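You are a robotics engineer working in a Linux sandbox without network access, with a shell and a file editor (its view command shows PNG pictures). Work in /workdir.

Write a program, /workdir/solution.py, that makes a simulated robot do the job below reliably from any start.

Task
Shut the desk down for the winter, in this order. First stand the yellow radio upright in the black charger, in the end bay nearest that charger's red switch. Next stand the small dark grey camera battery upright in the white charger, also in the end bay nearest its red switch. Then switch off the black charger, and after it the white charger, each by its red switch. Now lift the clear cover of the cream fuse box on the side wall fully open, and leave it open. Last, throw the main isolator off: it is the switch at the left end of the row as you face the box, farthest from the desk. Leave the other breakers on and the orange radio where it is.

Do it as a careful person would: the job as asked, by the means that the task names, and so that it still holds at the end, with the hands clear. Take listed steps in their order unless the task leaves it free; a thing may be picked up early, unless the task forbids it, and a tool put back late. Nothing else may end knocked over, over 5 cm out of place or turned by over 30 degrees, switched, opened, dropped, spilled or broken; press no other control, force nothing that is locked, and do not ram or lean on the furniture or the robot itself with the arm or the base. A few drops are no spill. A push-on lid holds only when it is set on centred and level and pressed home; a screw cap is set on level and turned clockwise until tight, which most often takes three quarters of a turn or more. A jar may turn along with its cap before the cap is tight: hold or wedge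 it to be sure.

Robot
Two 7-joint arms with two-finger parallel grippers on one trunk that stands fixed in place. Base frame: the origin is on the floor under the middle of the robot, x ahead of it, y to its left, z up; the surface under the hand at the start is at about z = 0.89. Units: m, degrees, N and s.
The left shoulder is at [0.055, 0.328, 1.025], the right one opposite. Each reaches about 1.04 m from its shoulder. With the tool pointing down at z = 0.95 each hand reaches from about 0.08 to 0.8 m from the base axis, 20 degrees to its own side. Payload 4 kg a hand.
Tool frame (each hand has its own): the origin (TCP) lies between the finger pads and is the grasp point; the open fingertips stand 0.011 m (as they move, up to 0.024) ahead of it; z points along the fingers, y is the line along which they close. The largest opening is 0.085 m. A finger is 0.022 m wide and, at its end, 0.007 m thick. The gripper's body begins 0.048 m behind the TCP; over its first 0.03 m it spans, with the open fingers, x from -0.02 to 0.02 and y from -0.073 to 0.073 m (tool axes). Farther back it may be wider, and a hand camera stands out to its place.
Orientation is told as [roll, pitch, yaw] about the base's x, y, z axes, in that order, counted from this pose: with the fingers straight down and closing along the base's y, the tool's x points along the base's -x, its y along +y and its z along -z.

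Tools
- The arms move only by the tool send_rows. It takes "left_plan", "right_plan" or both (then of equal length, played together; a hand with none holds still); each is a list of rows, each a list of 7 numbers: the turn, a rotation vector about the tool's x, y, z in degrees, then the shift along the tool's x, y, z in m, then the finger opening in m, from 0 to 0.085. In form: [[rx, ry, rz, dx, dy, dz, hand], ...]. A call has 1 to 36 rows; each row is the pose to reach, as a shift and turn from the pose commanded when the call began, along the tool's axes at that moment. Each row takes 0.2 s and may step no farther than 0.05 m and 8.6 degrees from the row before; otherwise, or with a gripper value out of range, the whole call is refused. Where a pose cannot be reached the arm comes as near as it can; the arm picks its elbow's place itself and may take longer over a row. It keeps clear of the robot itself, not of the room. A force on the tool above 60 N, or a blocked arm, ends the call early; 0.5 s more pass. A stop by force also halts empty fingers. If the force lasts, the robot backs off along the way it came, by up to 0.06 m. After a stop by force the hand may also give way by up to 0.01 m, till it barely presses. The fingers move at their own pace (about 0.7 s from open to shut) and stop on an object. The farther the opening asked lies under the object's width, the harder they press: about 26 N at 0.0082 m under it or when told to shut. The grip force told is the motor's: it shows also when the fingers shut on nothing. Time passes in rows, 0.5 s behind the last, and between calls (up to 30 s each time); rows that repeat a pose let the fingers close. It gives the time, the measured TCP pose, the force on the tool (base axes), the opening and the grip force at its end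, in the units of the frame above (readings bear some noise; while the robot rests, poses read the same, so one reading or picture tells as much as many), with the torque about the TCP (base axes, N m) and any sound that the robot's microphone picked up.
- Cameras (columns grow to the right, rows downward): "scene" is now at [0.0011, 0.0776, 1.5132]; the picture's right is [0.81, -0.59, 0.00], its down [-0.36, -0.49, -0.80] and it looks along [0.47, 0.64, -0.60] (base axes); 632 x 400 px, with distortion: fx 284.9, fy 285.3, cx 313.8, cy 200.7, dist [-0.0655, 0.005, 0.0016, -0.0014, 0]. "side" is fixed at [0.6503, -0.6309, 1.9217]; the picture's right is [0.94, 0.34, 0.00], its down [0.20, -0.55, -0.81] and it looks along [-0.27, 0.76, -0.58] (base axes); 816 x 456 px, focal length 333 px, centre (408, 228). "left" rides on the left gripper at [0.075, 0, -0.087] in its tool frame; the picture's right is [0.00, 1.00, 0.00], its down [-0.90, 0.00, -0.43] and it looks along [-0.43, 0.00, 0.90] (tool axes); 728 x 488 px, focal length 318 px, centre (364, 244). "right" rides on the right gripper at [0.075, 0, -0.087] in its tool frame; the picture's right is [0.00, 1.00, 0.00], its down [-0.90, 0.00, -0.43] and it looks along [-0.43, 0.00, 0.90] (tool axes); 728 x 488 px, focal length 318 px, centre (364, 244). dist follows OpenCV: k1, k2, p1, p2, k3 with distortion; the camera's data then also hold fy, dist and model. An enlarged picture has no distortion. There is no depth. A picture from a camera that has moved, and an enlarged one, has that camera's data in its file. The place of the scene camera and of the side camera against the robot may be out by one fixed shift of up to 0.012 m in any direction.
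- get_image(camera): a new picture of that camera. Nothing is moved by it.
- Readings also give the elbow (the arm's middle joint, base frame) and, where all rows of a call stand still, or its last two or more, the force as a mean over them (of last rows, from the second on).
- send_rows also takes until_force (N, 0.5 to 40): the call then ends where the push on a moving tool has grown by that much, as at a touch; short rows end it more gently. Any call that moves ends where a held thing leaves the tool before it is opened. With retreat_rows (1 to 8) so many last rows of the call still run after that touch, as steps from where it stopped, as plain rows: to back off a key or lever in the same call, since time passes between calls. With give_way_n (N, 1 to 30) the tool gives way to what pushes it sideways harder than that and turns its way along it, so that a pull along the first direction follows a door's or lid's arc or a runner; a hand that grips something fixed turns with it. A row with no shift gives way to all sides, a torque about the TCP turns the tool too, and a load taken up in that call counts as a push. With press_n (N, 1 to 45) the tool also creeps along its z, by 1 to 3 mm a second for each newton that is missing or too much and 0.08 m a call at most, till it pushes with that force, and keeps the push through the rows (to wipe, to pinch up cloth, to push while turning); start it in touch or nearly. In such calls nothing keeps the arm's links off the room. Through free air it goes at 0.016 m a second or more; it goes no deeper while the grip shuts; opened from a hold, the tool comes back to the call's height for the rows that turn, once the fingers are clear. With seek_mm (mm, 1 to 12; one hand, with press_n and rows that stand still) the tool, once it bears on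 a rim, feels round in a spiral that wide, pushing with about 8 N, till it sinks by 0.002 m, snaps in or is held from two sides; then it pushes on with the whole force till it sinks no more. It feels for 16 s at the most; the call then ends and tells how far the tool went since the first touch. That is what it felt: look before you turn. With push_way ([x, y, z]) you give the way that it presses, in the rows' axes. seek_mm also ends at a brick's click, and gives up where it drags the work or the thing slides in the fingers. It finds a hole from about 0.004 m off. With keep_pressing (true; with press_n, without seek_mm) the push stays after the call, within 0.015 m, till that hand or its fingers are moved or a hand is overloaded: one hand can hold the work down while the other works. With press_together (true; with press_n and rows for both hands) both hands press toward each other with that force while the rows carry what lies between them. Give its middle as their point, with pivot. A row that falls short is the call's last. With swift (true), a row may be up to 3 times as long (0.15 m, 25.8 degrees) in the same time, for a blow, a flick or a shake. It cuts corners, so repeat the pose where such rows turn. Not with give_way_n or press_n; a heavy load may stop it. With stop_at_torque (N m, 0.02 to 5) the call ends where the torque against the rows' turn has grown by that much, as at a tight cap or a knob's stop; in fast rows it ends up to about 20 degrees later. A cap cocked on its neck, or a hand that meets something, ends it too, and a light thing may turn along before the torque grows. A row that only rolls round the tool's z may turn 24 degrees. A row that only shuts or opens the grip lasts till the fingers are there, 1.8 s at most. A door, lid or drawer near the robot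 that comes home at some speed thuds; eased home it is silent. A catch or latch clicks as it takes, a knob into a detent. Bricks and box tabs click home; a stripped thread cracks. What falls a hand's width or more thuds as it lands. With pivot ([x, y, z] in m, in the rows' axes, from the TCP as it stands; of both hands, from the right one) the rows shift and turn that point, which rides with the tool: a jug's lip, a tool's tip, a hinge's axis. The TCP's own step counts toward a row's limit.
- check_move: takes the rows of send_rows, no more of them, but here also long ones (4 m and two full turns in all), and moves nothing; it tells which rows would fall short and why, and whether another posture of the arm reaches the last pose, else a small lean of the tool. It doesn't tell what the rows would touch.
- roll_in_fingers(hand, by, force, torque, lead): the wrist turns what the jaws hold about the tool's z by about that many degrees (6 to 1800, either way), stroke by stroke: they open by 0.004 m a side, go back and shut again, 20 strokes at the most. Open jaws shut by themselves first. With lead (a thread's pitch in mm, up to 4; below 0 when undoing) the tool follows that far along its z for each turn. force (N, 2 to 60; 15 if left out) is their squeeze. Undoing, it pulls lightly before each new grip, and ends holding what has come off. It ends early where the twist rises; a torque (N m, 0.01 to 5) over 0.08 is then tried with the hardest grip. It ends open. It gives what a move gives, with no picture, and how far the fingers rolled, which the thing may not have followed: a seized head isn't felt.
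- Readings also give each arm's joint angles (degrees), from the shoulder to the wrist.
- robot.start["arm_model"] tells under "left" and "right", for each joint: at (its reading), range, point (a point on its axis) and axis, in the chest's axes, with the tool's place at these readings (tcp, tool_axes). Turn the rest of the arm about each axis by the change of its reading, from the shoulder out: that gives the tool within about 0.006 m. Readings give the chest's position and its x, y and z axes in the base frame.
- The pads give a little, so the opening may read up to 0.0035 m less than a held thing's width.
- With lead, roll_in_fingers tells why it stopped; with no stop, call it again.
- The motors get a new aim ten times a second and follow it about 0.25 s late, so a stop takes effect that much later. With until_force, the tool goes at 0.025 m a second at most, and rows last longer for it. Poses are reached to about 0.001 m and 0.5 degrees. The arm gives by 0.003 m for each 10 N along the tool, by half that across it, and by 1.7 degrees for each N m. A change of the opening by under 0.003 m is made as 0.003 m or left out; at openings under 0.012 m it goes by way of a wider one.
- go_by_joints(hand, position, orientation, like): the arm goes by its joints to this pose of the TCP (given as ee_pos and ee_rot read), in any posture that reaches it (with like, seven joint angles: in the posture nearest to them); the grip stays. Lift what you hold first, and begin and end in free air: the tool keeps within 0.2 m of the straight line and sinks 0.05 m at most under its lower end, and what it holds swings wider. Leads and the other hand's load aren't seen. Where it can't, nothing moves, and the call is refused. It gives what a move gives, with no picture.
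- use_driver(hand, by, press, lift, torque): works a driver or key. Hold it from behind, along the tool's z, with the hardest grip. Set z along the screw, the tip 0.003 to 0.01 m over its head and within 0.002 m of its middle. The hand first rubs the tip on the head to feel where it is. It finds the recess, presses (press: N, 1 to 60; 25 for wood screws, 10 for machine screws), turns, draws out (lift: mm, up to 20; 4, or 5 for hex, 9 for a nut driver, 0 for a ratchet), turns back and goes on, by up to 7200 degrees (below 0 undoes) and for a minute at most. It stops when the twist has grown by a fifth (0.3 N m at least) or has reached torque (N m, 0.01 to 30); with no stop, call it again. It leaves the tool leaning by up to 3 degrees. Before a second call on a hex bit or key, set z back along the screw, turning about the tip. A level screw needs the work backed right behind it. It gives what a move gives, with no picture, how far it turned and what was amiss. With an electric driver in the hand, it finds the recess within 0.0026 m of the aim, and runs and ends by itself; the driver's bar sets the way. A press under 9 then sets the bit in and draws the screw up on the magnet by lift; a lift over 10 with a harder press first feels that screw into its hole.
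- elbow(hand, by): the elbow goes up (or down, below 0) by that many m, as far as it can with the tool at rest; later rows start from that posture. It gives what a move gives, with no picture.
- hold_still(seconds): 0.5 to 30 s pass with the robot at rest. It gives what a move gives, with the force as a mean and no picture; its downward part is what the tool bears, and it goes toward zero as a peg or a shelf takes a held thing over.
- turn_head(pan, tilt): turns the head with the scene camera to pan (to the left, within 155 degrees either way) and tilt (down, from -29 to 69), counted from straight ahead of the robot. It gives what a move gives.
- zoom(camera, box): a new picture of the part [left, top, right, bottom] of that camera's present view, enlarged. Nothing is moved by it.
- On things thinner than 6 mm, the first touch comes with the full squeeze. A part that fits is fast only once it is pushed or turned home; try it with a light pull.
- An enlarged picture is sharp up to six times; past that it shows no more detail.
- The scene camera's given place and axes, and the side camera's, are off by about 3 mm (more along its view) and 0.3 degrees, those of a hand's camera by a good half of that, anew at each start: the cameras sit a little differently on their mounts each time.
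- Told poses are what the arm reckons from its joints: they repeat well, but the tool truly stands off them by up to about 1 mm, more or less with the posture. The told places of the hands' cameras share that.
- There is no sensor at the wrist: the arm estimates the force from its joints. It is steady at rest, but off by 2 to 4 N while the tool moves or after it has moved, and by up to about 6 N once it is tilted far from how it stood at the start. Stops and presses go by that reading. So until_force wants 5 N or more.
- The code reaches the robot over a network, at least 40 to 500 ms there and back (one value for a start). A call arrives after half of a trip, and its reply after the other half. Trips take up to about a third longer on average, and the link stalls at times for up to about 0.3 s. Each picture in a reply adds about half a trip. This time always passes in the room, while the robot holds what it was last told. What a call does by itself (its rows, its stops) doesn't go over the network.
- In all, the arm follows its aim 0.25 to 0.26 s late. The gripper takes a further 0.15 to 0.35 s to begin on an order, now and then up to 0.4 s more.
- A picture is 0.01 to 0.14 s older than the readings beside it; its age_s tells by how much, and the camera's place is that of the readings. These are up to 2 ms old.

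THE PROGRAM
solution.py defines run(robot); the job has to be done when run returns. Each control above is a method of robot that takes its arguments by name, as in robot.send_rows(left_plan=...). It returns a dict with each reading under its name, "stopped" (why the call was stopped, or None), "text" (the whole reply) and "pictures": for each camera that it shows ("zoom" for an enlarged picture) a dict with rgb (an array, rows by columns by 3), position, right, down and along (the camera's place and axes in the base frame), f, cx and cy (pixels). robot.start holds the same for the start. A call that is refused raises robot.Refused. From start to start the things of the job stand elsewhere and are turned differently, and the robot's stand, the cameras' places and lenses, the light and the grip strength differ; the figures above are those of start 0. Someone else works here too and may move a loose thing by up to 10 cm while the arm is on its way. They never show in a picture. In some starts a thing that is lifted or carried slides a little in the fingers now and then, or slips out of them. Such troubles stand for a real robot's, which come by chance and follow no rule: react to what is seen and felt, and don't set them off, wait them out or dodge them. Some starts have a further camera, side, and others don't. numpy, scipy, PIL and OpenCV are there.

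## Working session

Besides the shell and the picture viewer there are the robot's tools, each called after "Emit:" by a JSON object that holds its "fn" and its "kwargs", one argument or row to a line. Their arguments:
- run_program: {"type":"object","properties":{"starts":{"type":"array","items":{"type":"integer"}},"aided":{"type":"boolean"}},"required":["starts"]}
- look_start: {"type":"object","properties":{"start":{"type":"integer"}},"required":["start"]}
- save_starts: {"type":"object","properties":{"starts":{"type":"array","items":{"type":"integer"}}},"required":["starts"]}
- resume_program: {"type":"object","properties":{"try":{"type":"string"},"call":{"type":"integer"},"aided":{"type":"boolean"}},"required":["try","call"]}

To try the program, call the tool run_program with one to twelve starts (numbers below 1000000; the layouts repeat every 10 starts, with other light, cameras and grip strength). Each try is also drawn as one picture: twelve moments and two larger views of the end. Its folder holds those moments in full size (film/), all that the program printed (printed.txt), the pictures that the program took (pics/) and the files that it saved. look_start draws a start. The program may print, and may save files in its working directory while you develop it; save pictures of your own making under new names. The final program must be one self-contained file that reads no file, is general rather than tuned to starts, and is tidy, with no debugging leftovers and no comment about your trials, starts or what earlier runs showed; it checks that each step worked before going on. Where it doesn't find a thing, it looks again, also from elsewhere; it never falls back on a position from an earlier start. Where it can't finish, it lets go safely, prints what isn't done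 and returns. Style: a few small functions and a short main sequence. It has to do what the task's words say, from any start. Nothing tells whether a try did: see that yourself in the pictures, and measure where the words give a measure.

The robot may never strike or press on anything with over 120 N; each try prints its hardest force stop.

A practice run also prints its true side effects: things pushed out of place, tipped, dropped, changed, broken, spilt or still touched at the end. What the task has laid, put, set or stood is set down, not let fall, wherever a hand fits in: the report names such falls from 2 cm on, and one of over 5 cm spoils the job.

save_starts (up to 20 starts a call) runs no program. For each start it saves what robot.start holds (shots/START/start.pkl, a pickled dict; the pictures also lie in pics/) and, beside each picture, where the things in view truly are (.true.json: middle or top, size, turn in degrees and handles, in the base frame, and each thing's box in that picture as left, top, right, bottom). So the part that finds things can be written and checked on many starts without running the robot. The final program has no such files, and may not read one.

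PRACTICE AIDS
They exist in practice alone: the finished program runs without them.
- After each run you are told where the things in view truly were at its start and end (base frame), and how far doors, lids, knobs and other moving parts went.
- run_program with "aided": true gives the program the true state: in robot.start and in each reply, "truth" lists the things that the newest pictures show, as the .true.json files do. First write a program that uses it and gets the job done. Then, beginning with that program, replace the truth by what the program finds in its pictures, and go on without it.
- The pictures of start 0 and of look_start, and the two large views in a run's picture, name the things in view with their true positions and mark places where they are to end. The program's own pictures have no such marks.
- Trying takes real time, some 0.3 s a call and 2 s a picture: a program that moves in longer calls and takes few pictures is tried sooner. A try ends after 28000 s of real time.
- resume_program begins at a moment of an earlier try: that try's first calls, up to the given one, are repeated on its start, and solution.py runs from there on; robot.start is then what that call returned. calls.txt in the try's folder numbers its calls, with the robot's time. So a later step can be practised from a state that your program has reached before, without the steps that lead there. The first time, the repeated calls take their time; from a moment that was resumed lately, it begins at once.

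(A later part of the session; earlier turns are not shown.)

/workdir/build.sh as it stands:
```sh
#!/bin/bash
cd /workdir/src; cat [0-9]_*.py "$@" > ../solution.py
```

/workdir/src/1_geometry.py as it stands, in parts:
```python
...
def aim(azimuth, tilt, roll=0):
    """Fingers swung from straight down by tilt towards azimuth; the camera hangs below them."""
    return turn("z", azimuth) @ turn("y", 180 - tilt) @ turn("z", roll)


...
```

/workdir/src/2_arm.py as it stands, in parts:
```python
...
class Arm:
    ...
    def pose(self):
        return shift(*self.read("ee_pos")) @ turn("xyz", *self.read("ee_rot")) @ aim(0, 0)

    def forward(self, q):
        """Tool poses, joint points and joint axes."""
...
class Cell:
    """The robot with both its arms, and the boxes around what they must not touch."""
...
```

```bash
cd /workdir/src; cat > t_gbj.py <<'EOF'
def run(robot):
    c=Cell(robot); a=c.arms[0]; np.set_printoptions(precision=2,suppress=True,linewidth=200)
    def go(q,tag=''):
        q=np.array(q,float); q0=a.posture; t=a.readings['clock']; pose=a.forward(np.radians(q)[None])[0][0]
        P=a.forward(np.linspace(q0,np.radians(q),12))[0][:,:3,3]
        ang=Rotation.from_matrix((pose @ aim(0, 0))[:3, :3]).as_euler("xyz", degrees=True)
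        try:
            a.readings.update(robot.go_by_joints(hand='left',position=pose[:3,3].tolist(),orientation=ang.tolist(),like=q.tolist())); m='ok %.1f'%(a.readings['clock']-t)
        except robot.Refused as e: m='REF'
        print(tag,q.round(),m,np.degrees(a.posture).round(),'sink %.3f'%(min(P[0,2],P[-1,2])-P[:,2].min()),'dev %.2f'%np.linalg.norm(P-np.linspace(P[0],P[-1],12),axis=1).max())
        return m!='REF'
    Q=[[-89,-14,-74,95,-40,62,-160],[-72,-13,-65,101,-65,33,-164],[-58,-12,-65,107,-59,8,-164],[-45,-11,-64,114,-54,-17,-164],[-55,-4,-41,126,-55,-53,-154],[-64,3,-17,138,-56,-90,-145],
       [-64,3,-17,110,-56,-60,-145],[-40,20,-60,100,-56,-20,-145],[0,20,-110,100,-56,30,-120],[20,25,-130,120,-60,80,-100],[29,35,-133,140,-67,112,-95],[20,25,-130,120,-100,80,-100],[40,30,-150,120,-130,70,-80],[52,44,-170,129,-143,67,-65]]
    for q in Q:
        if not go(q):
            if go(q,'again'): continue
            q0=np.degrees(a.posture)
            for k in(0.25,0.5,0.75,1): go(q0+(q-q0)*k,k)
EOF
/workdir/build.sh t_gbj.py
```

```text
(no output)
```

Emit:
{"fn": "run_program", "kwargs": {
  "starts": [20],
  "aided": true
}}

```text
start 20: the program ran to its end; ended at 49 s after 29 calls; force stops 2, the hardest at 60 N; side effects: none; picture: runs/008_start20/film.png
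truly, at the start (base frame, m): beach radio middle [0.435, 0.308, 0.982], turned -131.0 degrees; radio charger slot four top [0.698, 0.443, 0.915], turned -90.0 degrees; camera battery middle [0.278, 0.19, 0.911], turned 109.0 degrees; camera battery charger slot four top [0.698, 0.077, 0.915], turned -90.0 degrees; radio charger switch middle [0.639, 0.42, 0.922], turned to 50.0 degrees (shut 0.0, open 50.0); camera battery charger switch middle [0.639, 0.066, 0.922], turned to 50.0 degrees (shut 0.0, open 50.0); fuse box cover middle [0.1, 0.825, 1.407], turned to -0.0 degrees (shut 0.0, open 100.0); fuse box main breaker middle [-0.016, 0.841, 1.431], turned to 28.0 degrees (shut -28.0, open 28.0); rubber stamp middle [0.388, -0.25, 0.929], turned -90.0 degrees; small pot for sun cream middle [0.488, -0.38, 0.923], turned 61.0 degrees; beach radio middle [0.478, 0.52, 0.982], turned -95.0 degrees; lantern crank middle [0.628, -0.194, 1.061], turned to 0.0 degrees (shut 0.0, open 360.0); brass token middle [0.412, -0.52, 0.895], turned -91.0 degrees; brass token middle [0.449, -0.52, 0.895], turned -88.0 degrees; brass token middle [0.485, -0.52, 0.895], turned -94.0 degrees; brass token middle [0.413, -0.556, 0.895], turned -89.0 degrees
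truly, at the end (base frame, m): beach radio middle [0.435, 0.308, 0.982], turned -131.0 degrees; radio charger slot four top [0.698, 0.443, 0.915], turned -90.0 degrees; camera battery middle [0.278, 0.19, 0.911], turned 109.0 degrees; camera battery charger slot four top [0.698, 0.077, 0.915], turned -90.0 degrees; radio charger switch middle [0.639, 0.42, 0.922], turned to 50.0 degrees (shut 0.0, open 50.0); camera battery charger switch middle [0.639, 0.066, 0.922], turned to 50.0 degrees (shut 0.0, open 50.0); fuse box cover middle [0.1, 0.825, 1.407], turned to -0.0 degrees (shut 0.0, open 100.0); fuse box main breaker middle [-0.016, 0.841, 1.431], turned to 28.0 degrees (shut -28.0, open 28.0); rubber stamp middle [0.388, -0.25, 0.929], turned -90.0 degrees; small pot for sun cream middle [0.488, -0.38, 0.923], turned 61.0 degrees; lantern crank middle [0.628, -0.194, 1.061], turned to 0.0 degrees (shut 0.0, open 360.0); brass token middle [0.412, -0.52, 0.895], turned -91.0 degrees; brass token middle [0.449, -0.52, 0.895], turned -88.0 degrees; brass token middle [0.485, -0.52, 0.895], turned -94.0 degrees; brass token middle [0.413, -0.556, 0.895], turned -89.0 degrees; brass token middle [0.449, -0.556, 0.895], turned -87.0 degrees
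truly, parts that move: radio charger switch turns from 0 (shut) to 50 (open) degrees: 50 at the start, 50 to 50 on the way, 50 at the end; camera battery charger switch turns from 0 (shut) to 50 (open) degrees: 50 at the start, 50 to 50 on the way, 50 at the end; fuse box cover turns from 0 (shut) to 100 (open) degrees: -0 at the start, -0 to -0 on the way, -0 at the end; fuse box main breaker turns from -28 (shut) to 28 (open) degrees: 28 at the start, 28 to 28 on the way, 28 at the end; lantern crank turns from 0 (shut) to 360 (open) degrees: 0 at the start, 0 to 0 on the way, 0 at the end; first aid cabinet door turns from 0 (shut) to 105 (open) degrees: 0 at the start, 0 to 0 on the way, -0 at the end; fuse box oven breaker turns from -28 (shut) to 28 (open) degrees: 28 at the start, 28 to 28 on the way, 28 at the end; fuse box sockets breaker turns from -28 (shut) to 28 (open) degrees: 28 at the start, 28 to 28 on the way, 28 at the end
 -55.  -62. -152.] sink 0.000 dev 0.00
0.5 [ -60.   -1.  -29.  132.  -56.  -71. -150.] ok 1.3 [ -62.   -1.  -31.  132.  -55.  -71. -150.] sink 0.000 dev 0.00
0.75 [ -62.    1.  -23.  135.  -56.  -81. -147.] ok 1.4 [ -65.    1.  -26.  135.  -56.  -80. -147.] sink 0.000 dev 0.00
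1 [ -64.    3.  -17.  138.  -56.  -90. -145.] ok 1.5 [ -68.    3.  -20.  138.  -56.  -90. -145.] sink 0.000 dev 0.00
 [ -64.    3.  -17.  110.  -56.  -60. -145.] ok 2.2 [ -66.    2.  -18.  119.  -63.  -62. -150.] sink 0.000 dev 0.02
 [ -40.   20.  -60.  100.  -56.  -20. -145.] ok 2.5 [ -49.   14.  -51.  106.  -56.  -28. -150.] sink 0.009 dev 0.17
 [   0.   20. -110.  100.  -56.   30. -120.] REF [ -49.   14.  -51.  106.  -56.  -28. -150.] sink 0.004 dev 0.37
again [   0.   20. -110.  100.  -56.   30. -120.] REF [ -49.   14.  -51.  106.  -56.  -28. -150.] sink 0.004 dev 0.37
0.25 [ -37.   16.  -65.  104.  -56.  -13. -142.] ok 1.4 [ -50.   14.  -56.  107.  -48.  -23. -155.] sink 0.003 dev 0.03
0.5 [ -25.   17.  -80.  103.  -56.    1. -135.] ok 2.1 [ -24.   16.  -79.  103.  -55.    2. -136.] sink 0.004 dev 0.08
0.75 [ -12.   18.  -95.  101.  -56.   16. -127.] REF [ -24.   16.  -79.  103.  -55.    2. -136.] sink 0.000 dev 0.03
1 [   0.   20. -110.  100.  -56.   30. -120.] REF [ -24.   16.  -79.  103.  -55.    2. -136.] sink 0.000 dev 0.10
 [  20.   25. -130.  120.  -60.   80. -100.] ok 11.6 [  20.   25. -130.  120.  -60.   80. -100.] sink 0.028 dev 0.36
 [  29.   35. -133.  140.  -67.  112.  -95.] REF [  20.   25. -130.  120.  -60.   80. -100.] sink 0.000 dev 0.03
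again [  29.   35. -133.  140.  -67.  112.  -95.] REF [  20.   25. -130.  120.  -60.   80. -100.] sink 0.000 dev 0.03
0.25 [  22.   27. -131.  125.  -62.   88.  -99.] ok 1.5 [  23.   28. -130.  125.  -62.   88.  -99.] sink 0.000 dev 0.00
0.5 [  25.   30. -131.  130.  -64.   96.  -98.] ok 1.2 [  25.   30. -132.  130.  -64.   96.  -98.] sink 0.000 dev 0.00
0.75 [  27.   32. -132.  135.  -65.  104.  -96.] ok 1.2 [  26.   33. -132.  135.  -65.  104.  -97.] sink 0.000 dev 0.00
1 [  29.   35. -133.  140.  -67.  112.  -95.] ok 1.2 [  30.   36. -133.  140.  -67.  110.  -96.] sink 0.000 dev 0.00
 [  20.   25. -130.  120. -100.   80. -100.] ok 2.5 [  19.   24. -130.  120. -100.   81. -100.] sink 0.000 dev 0.04
 [  40.   30. -150.  120. -130.   70.  -80.] ok 2.3 [  42.   30. -150.  120. -130.   69.  -79.] sink 0.000 dev 0.01
 [  52.   44. -170.  129. -143.   67.  -65.] ok 1.8 [  26.   43. -173.  129. -141.   80.  -85.] sink 0.000 dev 0.01
```

```bash
cd /workdir; ls; ls src dev runs; cat build.sh; cat src/1_geometry.py
```

```text
build.sh
dev
mont.py
pics
runs
shots
solution.py
src
start0
summ.py
v
dev:
base.py
expl.py
kin.py
m1.py
m2.py
t1.py
tri.py

runs:
002_start0
003_start10
004_start10
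005_start20
006_start20
007_start20
008_start20

src:
1_geometry.py
2_arm.py
t_gbj.py
t_phys.py
#!/bin/bash
cd /workdir/src; cat [0-9]_*.py "$@" > ../solution.py
"""Shut the desk down: dock the radio and the battery, switch both chargers off,
open the fuse box and throw its main isolator.

Poses are 4x4 matrices in the base frame; lengths are in m, angles in degrees (joints in rad).
"""
from dataclasses import dataclass
from itertools import product

import cv2
import numpy as np
from scipy.ndimage import map_coordinates
from scipy.optimize import least_squares
from scipy.spatial.transform import Rotation

DESK = 0.89


class Trouble(Exception):
    """A step did not work."""


# ---------------------------------------------------------------- geometry

def shift(x=0.0, y=0.0, z=0.0):
    pose = np.eye(4)
    pose[:3, 3] = x, y, z
    return pose


def turn(axes, *angles):
    pose = np.eye(4)
    pose[:3, :3] = Rotation.from_euler(axes, [angles], degrees=True).as_matrix()[0]
    return pose


def aim(azimuth, tilt, roll=0):
    """Fingers swung from straight down by tilt towards azimuth; the camera hangs below them."""
    return turn("z", azimuth) @ turn("y", 180 - tilt) @ turn("z", roll)


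def place(pose, points):
    """Points given in a pose's frame (or in each of many poses' frames), in the outer frame."""
    origin = pose[..., :3, 3] if np.ndim(points) == 1 else pose[..., None, :3, 3]
    return np.asarray(points) @ pose[..., :3, :3].swapaxes(-1, -2) + origin


def difference(a, b):
    """The turn (rotation vector) and the shift from pose a to pose b, along a's axes."""
    step = np.linalg.inv(a) @ b
    return Rotation.from_matrix(step[:3, :3]).as_rotvec(degrees=True), step[:3, 3]


def apart(a, b):
    """The angle and the distance between two poses."""
    return tuple(np.linalg.norm(part) for part in difference(a, b))


def moved(pose, spin, slide):
    step = shift(*slide)
    step[:3, :3] = Rotation.from_rotvec(spin, degrees=True).as_matrix()
    return pose @ step


def through(poses, steps=8):
    """Poses at even steps along the straight lines that join the given ones."""
    path = [poses[0]]
    for a, b in zip(poses, poses[1:]):
        spin, slide = difference(a, b)
        path += [moved(a, spin * k / steps, slide * k / steps) for k in range(1, steps + 1)]


def box(pose, xs, ys, zs):
    """A box given by its spans in a pose's frame, as (middle pose, half sizes)."""
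    low, high = np.transpose([xs, ys, zs])
    return pose @ shift(*(low + high) / 2), (high - low) / 2


def gap(centres, radii, boxes):
    """The least distance from each set of balls to the boxes."""
    least = np.ones(centres.shape[:-1])
    for pose, half in boxes:
        out = np.abs((centres - pose[:3, 3]) @ pose[:3, :3]) - half
        least = np.minimum(least, np.linalg.norm(out.clip(0), axis=-1))
    return (least - radii).min(-1)
```

```bash
cd /workdir; cat src/2_arm.py; cat src/t_phys.py
```

```text
# ---------------------------------------------------------------- the arms

CAMERA = shift(0.075, 0, -0.087)
LINK_BALLS = np.array([0.055, 0.055, 0.055, 0.078, 0.055, 0.055, 0.055, 0.068])


def tip(opening):
    """How far the fingertips stand ahead of the TCP."""
    return np.sqrt(0.057 ** 2 - (opening / 2 - 0.005) ** 2) - 0.033


def hand_balls(opening):
    """Rows of x, y, z and radius that wrap the gripper, its camera and the wrist."""
    y, z = opening / 2, tip(opening)
    half = [(x, y + 0.004, z - back, 0.006) for x in (-0.006, 0.006) for back in (0.005, 0.016, 0.03)]
    half += [(x, y + 0.014, z - 0.046, 0.014) for x in (-0.008, 0.008)]
    half += [(0, 0.03 + y * 0.6, -0.04, 0.022), (0, 0.046 + y * 0.25, -0.062, 0.024),
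             (0, 0.02, -0.075, 0.028), (0.057, 0.03, -0.152, 0.026)]
    middle = [(0, 0, -back, 0.044) for back in (0.105, 0.14, 0.18, 0.22)]
    middle += [(0, 0, -0.265, 0.052), (0.085, 0, -0.097, 0.025), (0.055, 0, -0.105, 0.018)]
    return np.array(half + [(x, -y, z, r) for x, y, z, r in half] + middle)


def swept_gap(poses, balls, boxes):
    """How near balls that ride on the tool come to the boxes on the way through the poses."""
    return gap(place(through(poses, 12), balls[:, :3]), balls[:, 3], boxes).min()


class Arm:
    """One arm's kinematics (for many postures at once) and its moves."""

    def __init__(self, robot, readings, hand):
        self.robot, self.readings, self.hand, self.opening = robot, readings, hand, 0.085
        model = readings["arm_model"][hand]
        chest = shift(*readings["chest position"])
        chest[:3, :3] = np.transpose(readings["chest axes"])
        self.zero = np.radians(model["at"])
        self.low, self.high = np.radians(model["range"]).T
        self.points = place(chest, model["point"])
        self.axes = np.array([chest[:3, :3] @ axis / np.linalg.norm(axis) for axis in model["axis"]])
        self.tool = chest @ shift(*model["tcp"])
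        self.tool[:3, :3] = chest[:3, :3] @ np.transpose(model["tool_axes"])

    def read(self, name):
        return self.readings[f"{self.hand}_{name}"]

    @property
    def posture(self):
        return np.radians(self.read("joint angles"))

    @property
    def pose(self):
        return shift(*self.read("ee_pos")) @ turn("xyz", *self.read("ee_rot")) @ aim(0, 0)

    def forward(self, q):
        """Tool poses, joint points and joint axes."""
        chain, points, axes = np.tile(np.eye(4), (len(q), 1, 1)), [], []
        for point, axis, angle in zip(self.points, self.axes, (q - self.zero).T):
            points.append(place(chain, point))
            axes.append(chain[:, :3, :3] @ axis)
            chain[:, :3, :3] = chain[:, :3, :3] @ Rotation.from_rotvec(np.outer(angle, axis)).as_matrix()
            chain[:, :3, 3] = points[-1] - chain[:, :3, :3] @ point
        return chain @ self.tool, np.stack(points, 1), np.stack(axes, 1)

    def solve(self, q, goals, rounds):
        """The least joint moves from q towards the goals, and by how much they still miss."""
        for _ in range(rounds):
            tools, points, axes = self.forward(q)
            spin = Rotation.from_matrix(goals[:, :3, :3] @ tools[:, :3, :3].swapaxes(1, 2)).as_rotvec()
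            miss = np.c_[goals[:, :3, 3] - tools[:, :3, 3], 0.3 * spin]
            rates = np.concatenate([np.cross(axes, tools[:, None, :3, 3] - points), 0.3 * axes], 2)
            step = (rates @ np.linalg.solve(rates.swapaxes(1, 2) @ rates + 1e-4 * np.eye(6), miss[..., None]))[..., 0]
            q = np.clip(q + step / np.maximum(1, 2 * np.abs(step).max(1, keepdims=True)), self.low, self.high)
        return q, np.linalg.norm(miss, axis=1)

    def balls(self, q):
        """Centres of the balls that wrap the links, and of those that wrap the hand."""
        tools, points, _ = self.forward(q)
        shoulder, elbow, wrist = points[:, 1], points[:, 3], points[:, 5]
        links = [shoulder + (elbow - shoulder) * k for k in (0.4, 0.6, 0.8, 1)]
        links += [elbow + (wrist - elbow) * k for k in (0.25, 0.5, 0.75, 1)]
        return np.stack(links, 1), place(tools, hand_balls(self.opening)[:, :3])

    def clearance(self, q, boxes, with_hand=True):
        links, hand = self.balls(q)
        radii = hand_balls(self.opening)[:, 3]
        own = (np.linalg.norm(hand[:, :, None] - links[:, None, :3], axis=-1) - radii[:, None] - 0.06).min((1, 2))
        least = np.minimum(own, gap(links, LINK_BALLS, boxes))
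        return np.minimum(least, gap(hand, radii, boxes)) if with_hand else least

    def strain(self, q, paths, boxes):
        """The cost of following each path from each posture: infinite where it cannot be done."""
        cost, alive = np.zeros(len(q)), np.arange(len(q))
        for goals in paths.swapaxes(0, 1):
            last = q
            q, miss = self.solve(q, goals[alive], 3)
            slack = np.minimum(q - self.low, self.high - q).min(1)
            room = self.clearance(q, boxes, with_hand=False)
            now = 2 * np.exp(-slack / 0.15) + 2 * np.exp(-room.clip(0) / 0.03) + np.abs(q - last).max(1)
            good = (miss < 0.002) & (slack > 0.09) & (room > 0.005)
            cost[alive] = np.where(good, np.maximum(cost[alive], now), np.inf)
            q, alive = q[good], alive[good]
            if not len(alive):
                break
        return cost

    def route(self, goal, boxes, rng):
        """Postures that lead to the goal without touching anything."""
        ends = np.array([self.posture, goal])
        needed = min(0.03, self.clearance(ends, boxes).min() - 0.005)
        for spread in np.linspace(0, 1.6, 17):
            vias = ends.mean(0) + spread * rng.normal(size=(60, 1, 7)) + 0.5 * spread * rng.normal(size=(60, 2, 7))
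            vias = np.clip(vias + np.outer([-1, 1], ends[1] - ends[0]) / 6, self.low + 0.2, self.high - 0.2)
            routes = [np.array([ends[0], *via, ends[1]]) for via in vias] if spread else [ends]
            for route in sorted(routes, key=lambda r: np.abs(np.diff(r, axis=0)).sum()):
                legs = [np.linspace(a, b, 2 + int(np.abs(b - a).max() / 0.06)) for a, b in zip(route, route[1:])]
                if self.clearance(np.concatenate(legs), boxes).min() > needed:
                    return route
        raise Trouble(f"no free way for the {self.hand} arm")

    def travel(self, route):
        """Go through the postures by the joints, in stages short enough to be taken straight."""
        for a, b in zip(route, route[1:]):
            for q in np.linspace(a, b, 2 + int(np.abs(b - a).max() / 0.7))[1:]:
                pose = self.forward(q[None])[0][0]
                angles = Rotation.from_matrix((pose @ aim(0, 0))[:3, :3]).as_euler("xyz", degrees=True)
                try:
                    self.readings.update(self.robot.go_by_joints(
                        hand=self.hand, position=pose[:3, 3].tolist(), orientation=angles.tolist(),
                        like=np.degrees(q).tolist()))
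                except self.robot.Refused as refusal:
                    raise Trouble(f"the {self.hand} arm refused a move: {refusal}") from None
                if self.readings["stopped"]:
                    raise Trouble(self.readings["stopped"])

    def send(self, poses, pace=0.025, **limits):
        """Move through the poses along straight lines; tells why it stopped early, if it did."""
        path = [self.pose]
        for pose in poses:
            angle, distance = apart(path[-1], pose)
            path += list(through([path[-1], pose], 1 + int(max(distance / pace, angle / 5)))[1:])
        for first in range(0, len(path) - 1, 36):
            rows = [[*np.concatenate(difference(path[first], pose)).tolist(), self.opening]
                    for pose in path[first + 1:first + 37]]
            self.readings.update(self.robot.send_rows(**{f"{self.hand}_plan": rows}, **limits))
            if self.readings["stopped"]:
                break
        return self.readings["stopped"]

    def move(self, *poses, **limits):
        """Move through the poses and make sure of having arrived."""
        stopped = self.send(poses, **limits)
        angle, distance = apart(self.pose, poses[-1])
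        if stopped or distance > 0.006 or angle > 3:
            raise Trouble(stopped or f"the {self.hand} hand fell {distance:.3f} m short")

    def grip(self, opening):
        """Set the fingers and tell how far apart they come to rest."""
        if abs(opening - self.opening) > 0.001:
            self.opening = float(opening)
            self.readings.update(self.robot.send_rows(**{f"{self.hand}_plan": [[0] * 6 + [self.opening]] * 6}))
        return self.read("gripper_width")


class Cell:
    """The robot with both its arms, and the boxes around what they must not touch."""

    def __init__(self, robot):
        self.robot, self.readings, self.rng = robot, dict(robot.start), np.random.default_rng(0)
        self.arms = [Arm(robot, self.readings, hand) for hand in ("left", "right")]
        base = np.eye(4)
        self.things = {"desk": [box(base, (-2, 2), (-2, 2), (0, DESK))],
                       "robot": [box(base, (-0.1, -0.01), (-0.045, 0.045), (0, 1.5)),
                                 box(base, (-0.17, 0.06), (-0.115, 0.115), (1.44, 1.7))]
                       + [box(shift(*arm.points[0]), (-0.05, 0.05), (-0.05, 0.05), (-0.5, 0.18)) for arm in self.arms]}

    def boxes(self, *left_out):
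        return [one for name, some in self.things.items() if name not in left_out for one in some]

    def around(self, arm):
        """Everything an arm has to avoid, the other arm included."""
        other = self.arms[arm is self.arms[0]]
        links, hand = other.balls(other.posture[None])
        centres = [*links[0], *hand[0, [0, 11, -3, -5, -7]]]
        return self.boxes() + [(shift(*centre), np.full(3, 0.07)) for centre in centres]

    def choose(self, options):
        """Of the (cost, poses, note) options, the best that an arm can follow: (arm, posture, poses, note)."""
        options = sorted(options, key=lambda option: option[0])
        best = (np.inf,)
        for arm in self.arms:
            paths = [(k, through(poses)) for k, (_, poses, _) in enumerate(options)]
            paths = [(k, path) for k, path in paths
                     if np.linalg.norm(place(path, [0, 0, -0.3095]) - arm.points[1], axis=1).max() < 0.735][:24]
            if not paths:
                continue
            which = np.repeat([k for k, _ in paths], 60)
            paths = np.repeat([path for _, path in paths], 60, axis=0)
            seeds = self.rng.uniform(arm.low, arm.high, (len(which), 7))
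            seeds[::60] = arm.posture
            q, _ = arm.solve(seeds, paths[:, 0], 30)
            cost = arm.strain(q, paths, self.around(arm)) + 0.08 * np.abs(q - arm.posture).sum(1)
            cost += [options[k][0] for k in which]
            if cost.min() < best[0]:
                best = (cost.min(), arm, q[cost.argmin()], *options[which[cost.argmin()]][1:])
        if len(best) == 1:
            raise Trouble("out of reach")
        return best[1:]

    def begin(self, options, opening):
        """Choose among the options and take that arm to the first pose: (arm, poses, note)."""
        arm, posture, poses, note = self.choose(options)
        arm.grip(opening)
        arm.travel(arm.route(posture, self.around(arm), self.rng))
        return arm, poses, note


def show(a,tag=''): print(tag,a.read('ee_pos'),'F',a.read('contact_force'),a.readings['stopped'],[l for l in a.readings['text'].split('\n') if 'sound' in l or 'hear' in l])
def tr(c,name,cam='side'):
    r=c.robot.get_image(camera=cam); print('   ',[(t['name'],t.get('now'),t.get('pivot')) for t in r['truth'] if name in t['name'] and 'now' in t])
def run(robot):
    c=Cell(robot); I=np.eye(4)
    c.things['room']=[box(I,(0.8,2),(-2,2),(0,3)),box(I,(0.66,2),(-2,2),(1.23,3)),box(I,(0.2,2),(-2,2),(0,1.08)),box(I,(-0.2,2),(0.81,2),(0,3))]
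    F=shift(0.1,0.863,1.473)@turn('z',90)
    def hook(phi,R):
        k=min(1,max(phi,0)/60); p=place(turn('y',phi),[-0.023-0.02*k,0,-0.126+0.009*k])
        return F@shift(*p)@R@shift(0.011,0,-0.024)
    opts=[]
    for az,t in product((0,-20,20,-40,40),(100,110,120,130)):
        R=aim(az,t); opts.append((abs(az)/40+abs(t-120)/20,[shift(0,-0.06,-0.02)@hook(0,R),shift(0,0,-0.02)@hook(0,R),hook(0,R),hook(50,R),hook(105,R)],(az,t)))
    a,poses,note=c.begin(opts,0.0); R=aim(*note); print(note,a.read('joint angles'))
    a.move(poses[0]); a.move(poses[1],until_force=10); robot.get_image(camera=a.hand)
    for phi in(0,10,20,30,40,50,60):
        a.send([hook(phi,R)],until_force=20); show(a,phi); tr(c,'cover')
    a.send([shift(z=-0.01)@a.pose]); robot.hold_still(seconds=1); tr(c,'cover')
    for phi in(60,70,80,90):
        a.send([hook(phi,R)],until_force=20); show(a,phi); tr(c,'cover')
    a.send([hook(100,R),hook(110,R)],pace=0.003,until_force=8); show(a,'end'); print(hook(100,R)[:3,3]); tr(c,'cover')
    a.move(shift(0,-0.02,-0.08)@a.pose); robot.hold_still(seconds=2); tr(c,'cover'); robot.get_image(camera=a.hand)
    R=aim(0,100); at=lambda x,z:F@shift(x,0.117,z)@R@shift(-0.011,0,-0.024)
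    a.move(at(-0.14,-0.05)); robot.get_image(camera=a.hand)
    a.move(at(-0.06,-0.026),at(-0.022,-0.026),until_force=10); robot.get_image(camera=a.hand)
    for z in(-0.037,-0.043,-0.049,-0.055,-0.061):
        a.send([at(-0.022,z)],pace=0.003,until_force=25); show(a,z); tr(c,'main',a.hand)
    a.move(at(-0.14,-0.05)); robot.get_image(camera=a.hand)
    robot.turn_head(pan=85,tilt=5); robot.zoom(camera='scene',box=[200,130,430,270])
    c.things['room'].append(box(I,(-0.06,0.26),(0.72,2),(1.47,1.6)))
    for piv,t in(((0.634,0.066,0.912),10),((0.634,0.42,0.912),40)):
        R=aim(0,t); at=lambda x,z:shift(*piv)@shift(x,0,z)@R@shift(-0.011,0,-0.024)
        x0,z0=(0.019,0.013) if t==10 else (0.021,0.016)
        c.things['room'][2]=box(I,(0.2,2),(-2,2),(0,1.0)); c.things['o']=[box(I,(0.4,0.52),(0.27,0.56),(0,1.08))]
        a,poses,_=c.begin([(0,[at(x0-0.05,0.22),at(x0,0.05),at(x0,z0)],0)],0.0); a.move(poses[1]); a.move(poses[2],until_force=8); tr(c,'switch',a.hand)
        for k in range(1,9):
            a.send([at(x0-0.003*k,z0+(0 if t==10 else min(0.004,0.001*k)))],pace=0.001,until_force=20); show(a,k); tr(c,'switch',a.hand)
        a.move(shift(z=0.08)@a.pose); tr(c,'switch',a.hand); a.move(poses[0])
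```

```bash
cd /workdir; cat src/t_gbj.py; head -c 5000 runs/008_start20/printed.txt; echo; head -40 runs/008_start20/calls.txt | cut -c1-250; cat dev/base.py dev/tri.py
```

```text
def run(robot):
    c=Cell(robot); a=c.arms[0]; np.set_printoptions(precision=2,suppress=True,linewidth=200)
    def go(q,tag=''):
        q=np.array(q,float); q0=a.posture; t=a.readings['clock']; pose=a.forward(np.radians(q)[None])[0][0]
        P=a.forward(np.linspace(q0,np.radians(q),12))[0][:,:3,3]
        ang=Rotation.from_matrix((pose @ aim(0, 0))[:3, :3]).as_euler("xyz", degrees=True)
        try:
            a.readings.update(robot.go_by_joints(hand='left',position=pose[:3,3].tolist(),orientation=ang.tolist(),like=q.tolist())); m='ok %.1f'%(a.readings['clock']-t)
        except robot.Refused as e: m='REF'
        print(tag,q.round(),m,np.degrees(a.posture).round(),'sink %.3f'%(min(P[0,2],P[-1,2])-P[:,2].min()),'dev %.2f'%np.linalg.norm(P-np.linspace(P[0],P[-1],12),axis=1).max())
        return m!='REF'
    Q=[[-89,-14,-74,95,-40,62,-160],[-72,-13,-65,101,-65,33,-164],[-58,-12,-65,107,-59,8,-164],[-45,-11,-64,114,-54,-17,-164],[-55,-4,-41,126,-55,-53,-154],[-64,3,-17,138,-56,-90,-145],
       [-64,3,-17,110,-56,-60,-145],[-40,20,-60,100,-56,-20,-145],[0,20,-110,100,-56,30,-120],[20,25,-130,120,-60,80,-100],[29,35,-133,140,-67,112,-95],[20,25,-130,120,-100,80,-100],[40,30,-150,120,-130,70,-80],[52,44,-170,129,-143,67,-65]]
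    for q in Q:
        if not go(q):
            if go(q,'again'): continue
            q0=np.degrees(a.posture)
            for k in(0.25,0.5,0.75,1): go(q0+(q-q0)*k,k)
 [ -89.  -14.  -74.   95.  -40.   62. -160.] ok 2.3 [ -90.  -14.  -74.   95.  -40.   63. -160.] sink 0.001 dev 0.02
 [ -72.  -13.  -65.  101.  -65.   33. -164.] ok 2.2 [ -74.  -14.  -66.  101.  -66.   35. -163.] sink 0.000 dev 0.02
 [ -58.  -12.  -65.  107.  -59.    8. -164.] ok 2.1 [ -59.  -12.  -65.  107.  -61.    9. -162.] sink 0.003 dev 0.00
 [ -45.  -11.  -64.  114.  -54.  -17. -164.] ok 2.2 [ -43.  -10.  -63.  114.  -56.  -18. -162.] sink 0.000 dev 0.01
 [ -55.   -4.  -41.  126.  -55.  -53. -154.] ok 2.7 [ -56.   -4.  -42.  126.  -55.  -52. -154.] sink 0.000 dev 0.06
 [ -64.    3.  -17.  138.  -56.  -90. -145.] REF [ -56.   -4.  -42.  126.  -55.  -52. -154.] sink 0.003 dev 0.05
again [ -64.    3.  -17.  138.  -56.  -90. -145.] REF [ -56.   -4.  -42.  126.  -55.  -52. -154.] sink 0.003 dev 0.05
0.25 [ -58.   -2.  -35.  129.  -55.  -62. -152.] ok 1.6 [ -59.   -3.  -36.  129.  -55.  -62. -152.] sink 0.000 dev 0.00
0.5 [ -60.   -1.  -29.  132.  -56.  -71. -150.] ok 1.3 [ -62.   -1.  -31.  132.  -55.  -71. -150.] sink 0.000 dev 0.00
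0.75 [ -62.    1.  -23.  135.  -56.  -81. -147.] ok 1.4 [ -65.    1.  -26.  135.  -56.  -80. -147.] sink 0.000 dev 0.00
1 [ -64.    3.  -17.  138.  -56.  -90. -145.] ok 1.5 [ -68.    3.  -20.  138.  -56.  -90. -145.] sink 0.000 dev 0.00
 [ -64.    3.  -17.  110.  -56.  -60. -145.] ok 2.2 [ -66.    2.  -18.  119.  -63.  -62. -150.] sink 0.000 dev 0.02
 [ -40.   20.  -60.  100.  -56.  -20. -145.] ok 2.5 [ -49.   14.  -51.  106.  -56.  -28. -150.] sink 0.009 dev 0.17
 [   0.   20. -110.  100.  -56.   30. -120.] REF [ -49.   14.  -51.  106.  -56.  -28. -150.] sink 0.004 dev 0.37
again [   0.   20. -110.  100.  -56.   30. -120.] REF [ -49.   14.  -51.  106.  -56.  -28. -150.] sink 0.004 dev 0.37
0.25 [ -37.   16.  -65.  104.  -56.  -13. -142.] ok 1.4 [ -50.   14.  -56.  107.  -48.  -23. -155.] sink 0.003 dev 0.03
0.5 [ -25.   17.  -80.  103.  -56.    1. -135.] ok 2.1 [ -24.   16.  -79.  103.  -55.    2. -136.] sink 0.004 dev 0.08
0.75 [ -12.   18.  -95.  101.  -56.   16. -127.] REF [ -24.   16.  -79.  103.  -55.    2. -136.] sink 0.000 dev 0.03
1 [   0.   20. -110.  100.  -56.   30. -120.] REF [ -24.   16.  -79.  103.  -55.    2. -136.] sink 0.000 dev 0.10
 [  20.   25. -130.  120.  -60.   80. -100.] ok 11.6 [  20.   25. -130.  120.  -60.   80. -100.] sink 0.028 dev 0.36
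 [  29.   35. -133.  140.  -67.  112.  -95.] REF [  20.   25. -130.  120.  -60.   80. -100.] sink 0.000 dev 0.03
again [  29.   35. -133.  140.  -67.  112.  -95.] REF [  20.   25. -130.  120.  -60.   80. -100.] sink 0.000 dev 0.03
0.25 [  22.   27. -131.  125.  -62.   88.  -99.] ok 1.5 [  23.   28. -130.  125.  -62.   88.  -99.] sink 0.000 dev 0.00
0.5 [  25.   30. -131.  130.  -64.   96.  -98.] ok 1.2 [  25.   30. -132.  130.  -64.   96.  -98.] sink 0.000 dev 0.00
0.75 [  27.   32. -132.  135.  -65.  104.  -96.] ok 1.2 [  26.   33. -132.  135.  -65.  104.  -97.] sink 0.000 dev 0.00
1 [  29.   35. -133.  140.  -67.  112.  -95.] ok 1.2 [  30.   36. -133.  140.  -67.  110.  -96.] sink 0.000 dev 0.00
 [  20.   25. -130.  120. -100.   80. -100.] ok 2.5 [  19.   24. -130.  120. -100.   81. -100.] sink 0.000 dev 0.04
 [  40.   30. -150.  120. -130.   70.  -80.] ok 2.3 [  42.   30. -150.  120. -130.   69.  -79.] sink 0.000 dev 0.01
 [  52.   44. -170.  129. -143.   67.  -65.] ok 1.8 [  26.   43. -173.  129. -141.   80.  -85.] sink 0.000 dev 0.01

1 2.3 s go_by_joints
2 4.5 s go_by_joints
3 6.6 s go_by_joints
4 8.8 s go_by_joints
5 11.5 s go_by_joints
6 13.1 s go_by_joints
7 14.4 s go_by_joints
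8 15.8 s go_by_joints
9 17.3 s go_by_joints
10 19.5 s go_by_joints
11 22.0 s go_by_joints
12 23.4 s go_by_joints
13 25.5 s go_by_joints
14 37.1 s go_by_joints
15 38.6 s go_by_joints
16 39.8 s go_by_joints
17 41.0 s go_by_joints
18 42.2 s go_by_joints
19 44.7 s go_by_joints
20 47.0 s go_by_joints
21 48.8 s go_by_joints
import numpy as np, cv2, pickle
from scipy.spatial.transform import Rotation as Rot
R0=np.diag([-1.,1,-1]); CAM=np.array([0.075,0,-0.087])
def rot_of(rpy): return Rot.from_euler('xyz',rpy,degrees=True).as_matrix()@R0
def rpy_of(R): return Rot.from_matrix(R@R0).as_euler('xyz',degrees=True)
def tool(az,tilt,flip=False):
    R=Rot.from_euler('yz',[-tilt,az],degrees=True).as_matrix()@R0
    return R@np.diag([-1.,-1,1]) if flip else R
class Bot:
    def __init__(s,robot): s.r=robot; s.st=dict(robot.start); s.w={'left':.085,'right':.085}
    def up(s,rep): s.st.update(rep); return rep
    def pose(s,h): return np.array(s.st[h+'_ee_pos']),rot_of(s.st[h+'_ee_rot'])
    def show(s,h,tag=''):
        print(tag,h,s.st[h+'_ee_pos'],s.st[h+'_ee_rot'],'q',s.st[h+'_joint angles'],'F',s.st[h+'_contact_force'],'w',s.st[h+'_gripper_width'],s.st[h+'_grip_force'],s.st['stopped'])
    def move(s,h,p,R=None,w=None,step=0.04,turn=7,**kw):
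        if w is not None: s.w[h]=w
        while True:
            p0,Ra=s.pose(h)
            if R is None: R=Ra
            rv=Rot.from_matrix(Ra.T@R).as_rotvec(degrees=True); d=Ra.T@(np.array(p)-p0)
            n=int(max(1,np.ceil(np.linalg.norm(d)/step),np.ceil(np.linalg.norm(rv)/turn)))
            rows=[[*map(float,rv*k/n),*map(float,d*k/n),s.w[h]] for k in range(1,min(n,36)+1)]
            rep=s.up(s.r.send_rows(**{h+'_plan':rows},**kw))
            if n<=36 or rep['stopped']: return rep
    def look(s,h,target,dist,az,tilt,flip=False,ang=12):
        R=tool(az,tilt,flip); a=np.radians(ang)
        d=R@np.array([-np.sin(a),0,np.cos(a)])
        s.move(h,np.array(target)-d*dist-R@CAM,R); s.show(h,'look')
    def zoom_at(s,cam,pic,X,size):
        d=np.array(X)-pic['position']; z=d@pic['along']
        u=pic['cx']+pic['f']*(d@pic['right'])/z; v=pic['cy']+pic['f']*(d@pic['down'])/z
        H,W=pic['rgb'].shape[:2]; r=pic['f']*size/z/2
        if not(0<u<W and 0<v<H): return
        return s.r.zoom(camera=cam,box=[int(max(0,u-r)),int(max(0,v-r*H/W)),int(min(W,u+r)),int(min(H,v+r*H/W))])
    def snap(s,h,X=None,size=.12):
        pic=s.r.get_image(camera=h)['pictures'][h]
        if X is not None: s.zoom_at(h,pic,X,size)
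        return pic
import json,cv2,numpy as np
np.set_printoptions(precision=4,suppress=True,linewidth=160)
def load(path):
    path=path.replace('.png','')
    p=json.load(open(path+'.json')); p={k:(np.array(v) if isinstance(v,list) else v) for k,v in p.items()}
    p['rgb']=cv2.imread(path+'.png')[:,:,::-1].copy(); return p
def ray(p,u,v):
    d=p['along']+p['right']*(u-p['cx'])/p['f']+p['down']*(v-p['cy'])/p['f']; return d/np.linalg.norm(d)
def tri(*obs):
    A=np.zeros((3,3));b=np.zeros(3)
    for p,u,v in obs:
        d=ray(p,u,v);M=np.eye(3)-np.outer(d,d);A+=M;b+=M@p['position']
    X=np.linalg.solve(A,b)
    return X,np.array([np.linalg.norm(np.cross(X-p['position'],ray(p,u,v)))*1000 for p,u,v in obs]).round(2)
def onp(p,u,v,val,ax=2):
    d=ray(p,u,v); return p['position']+d*(val-p['position'][ax])/d[ax]
def proj(p,X):
    d=np.array(X)-p['position']; z=d@p['along']; return np.stack([p['cx']+p['f']*(d@p['right'])/z,p['cy']+p['f']*(d@p['down'])/z],-1)
```

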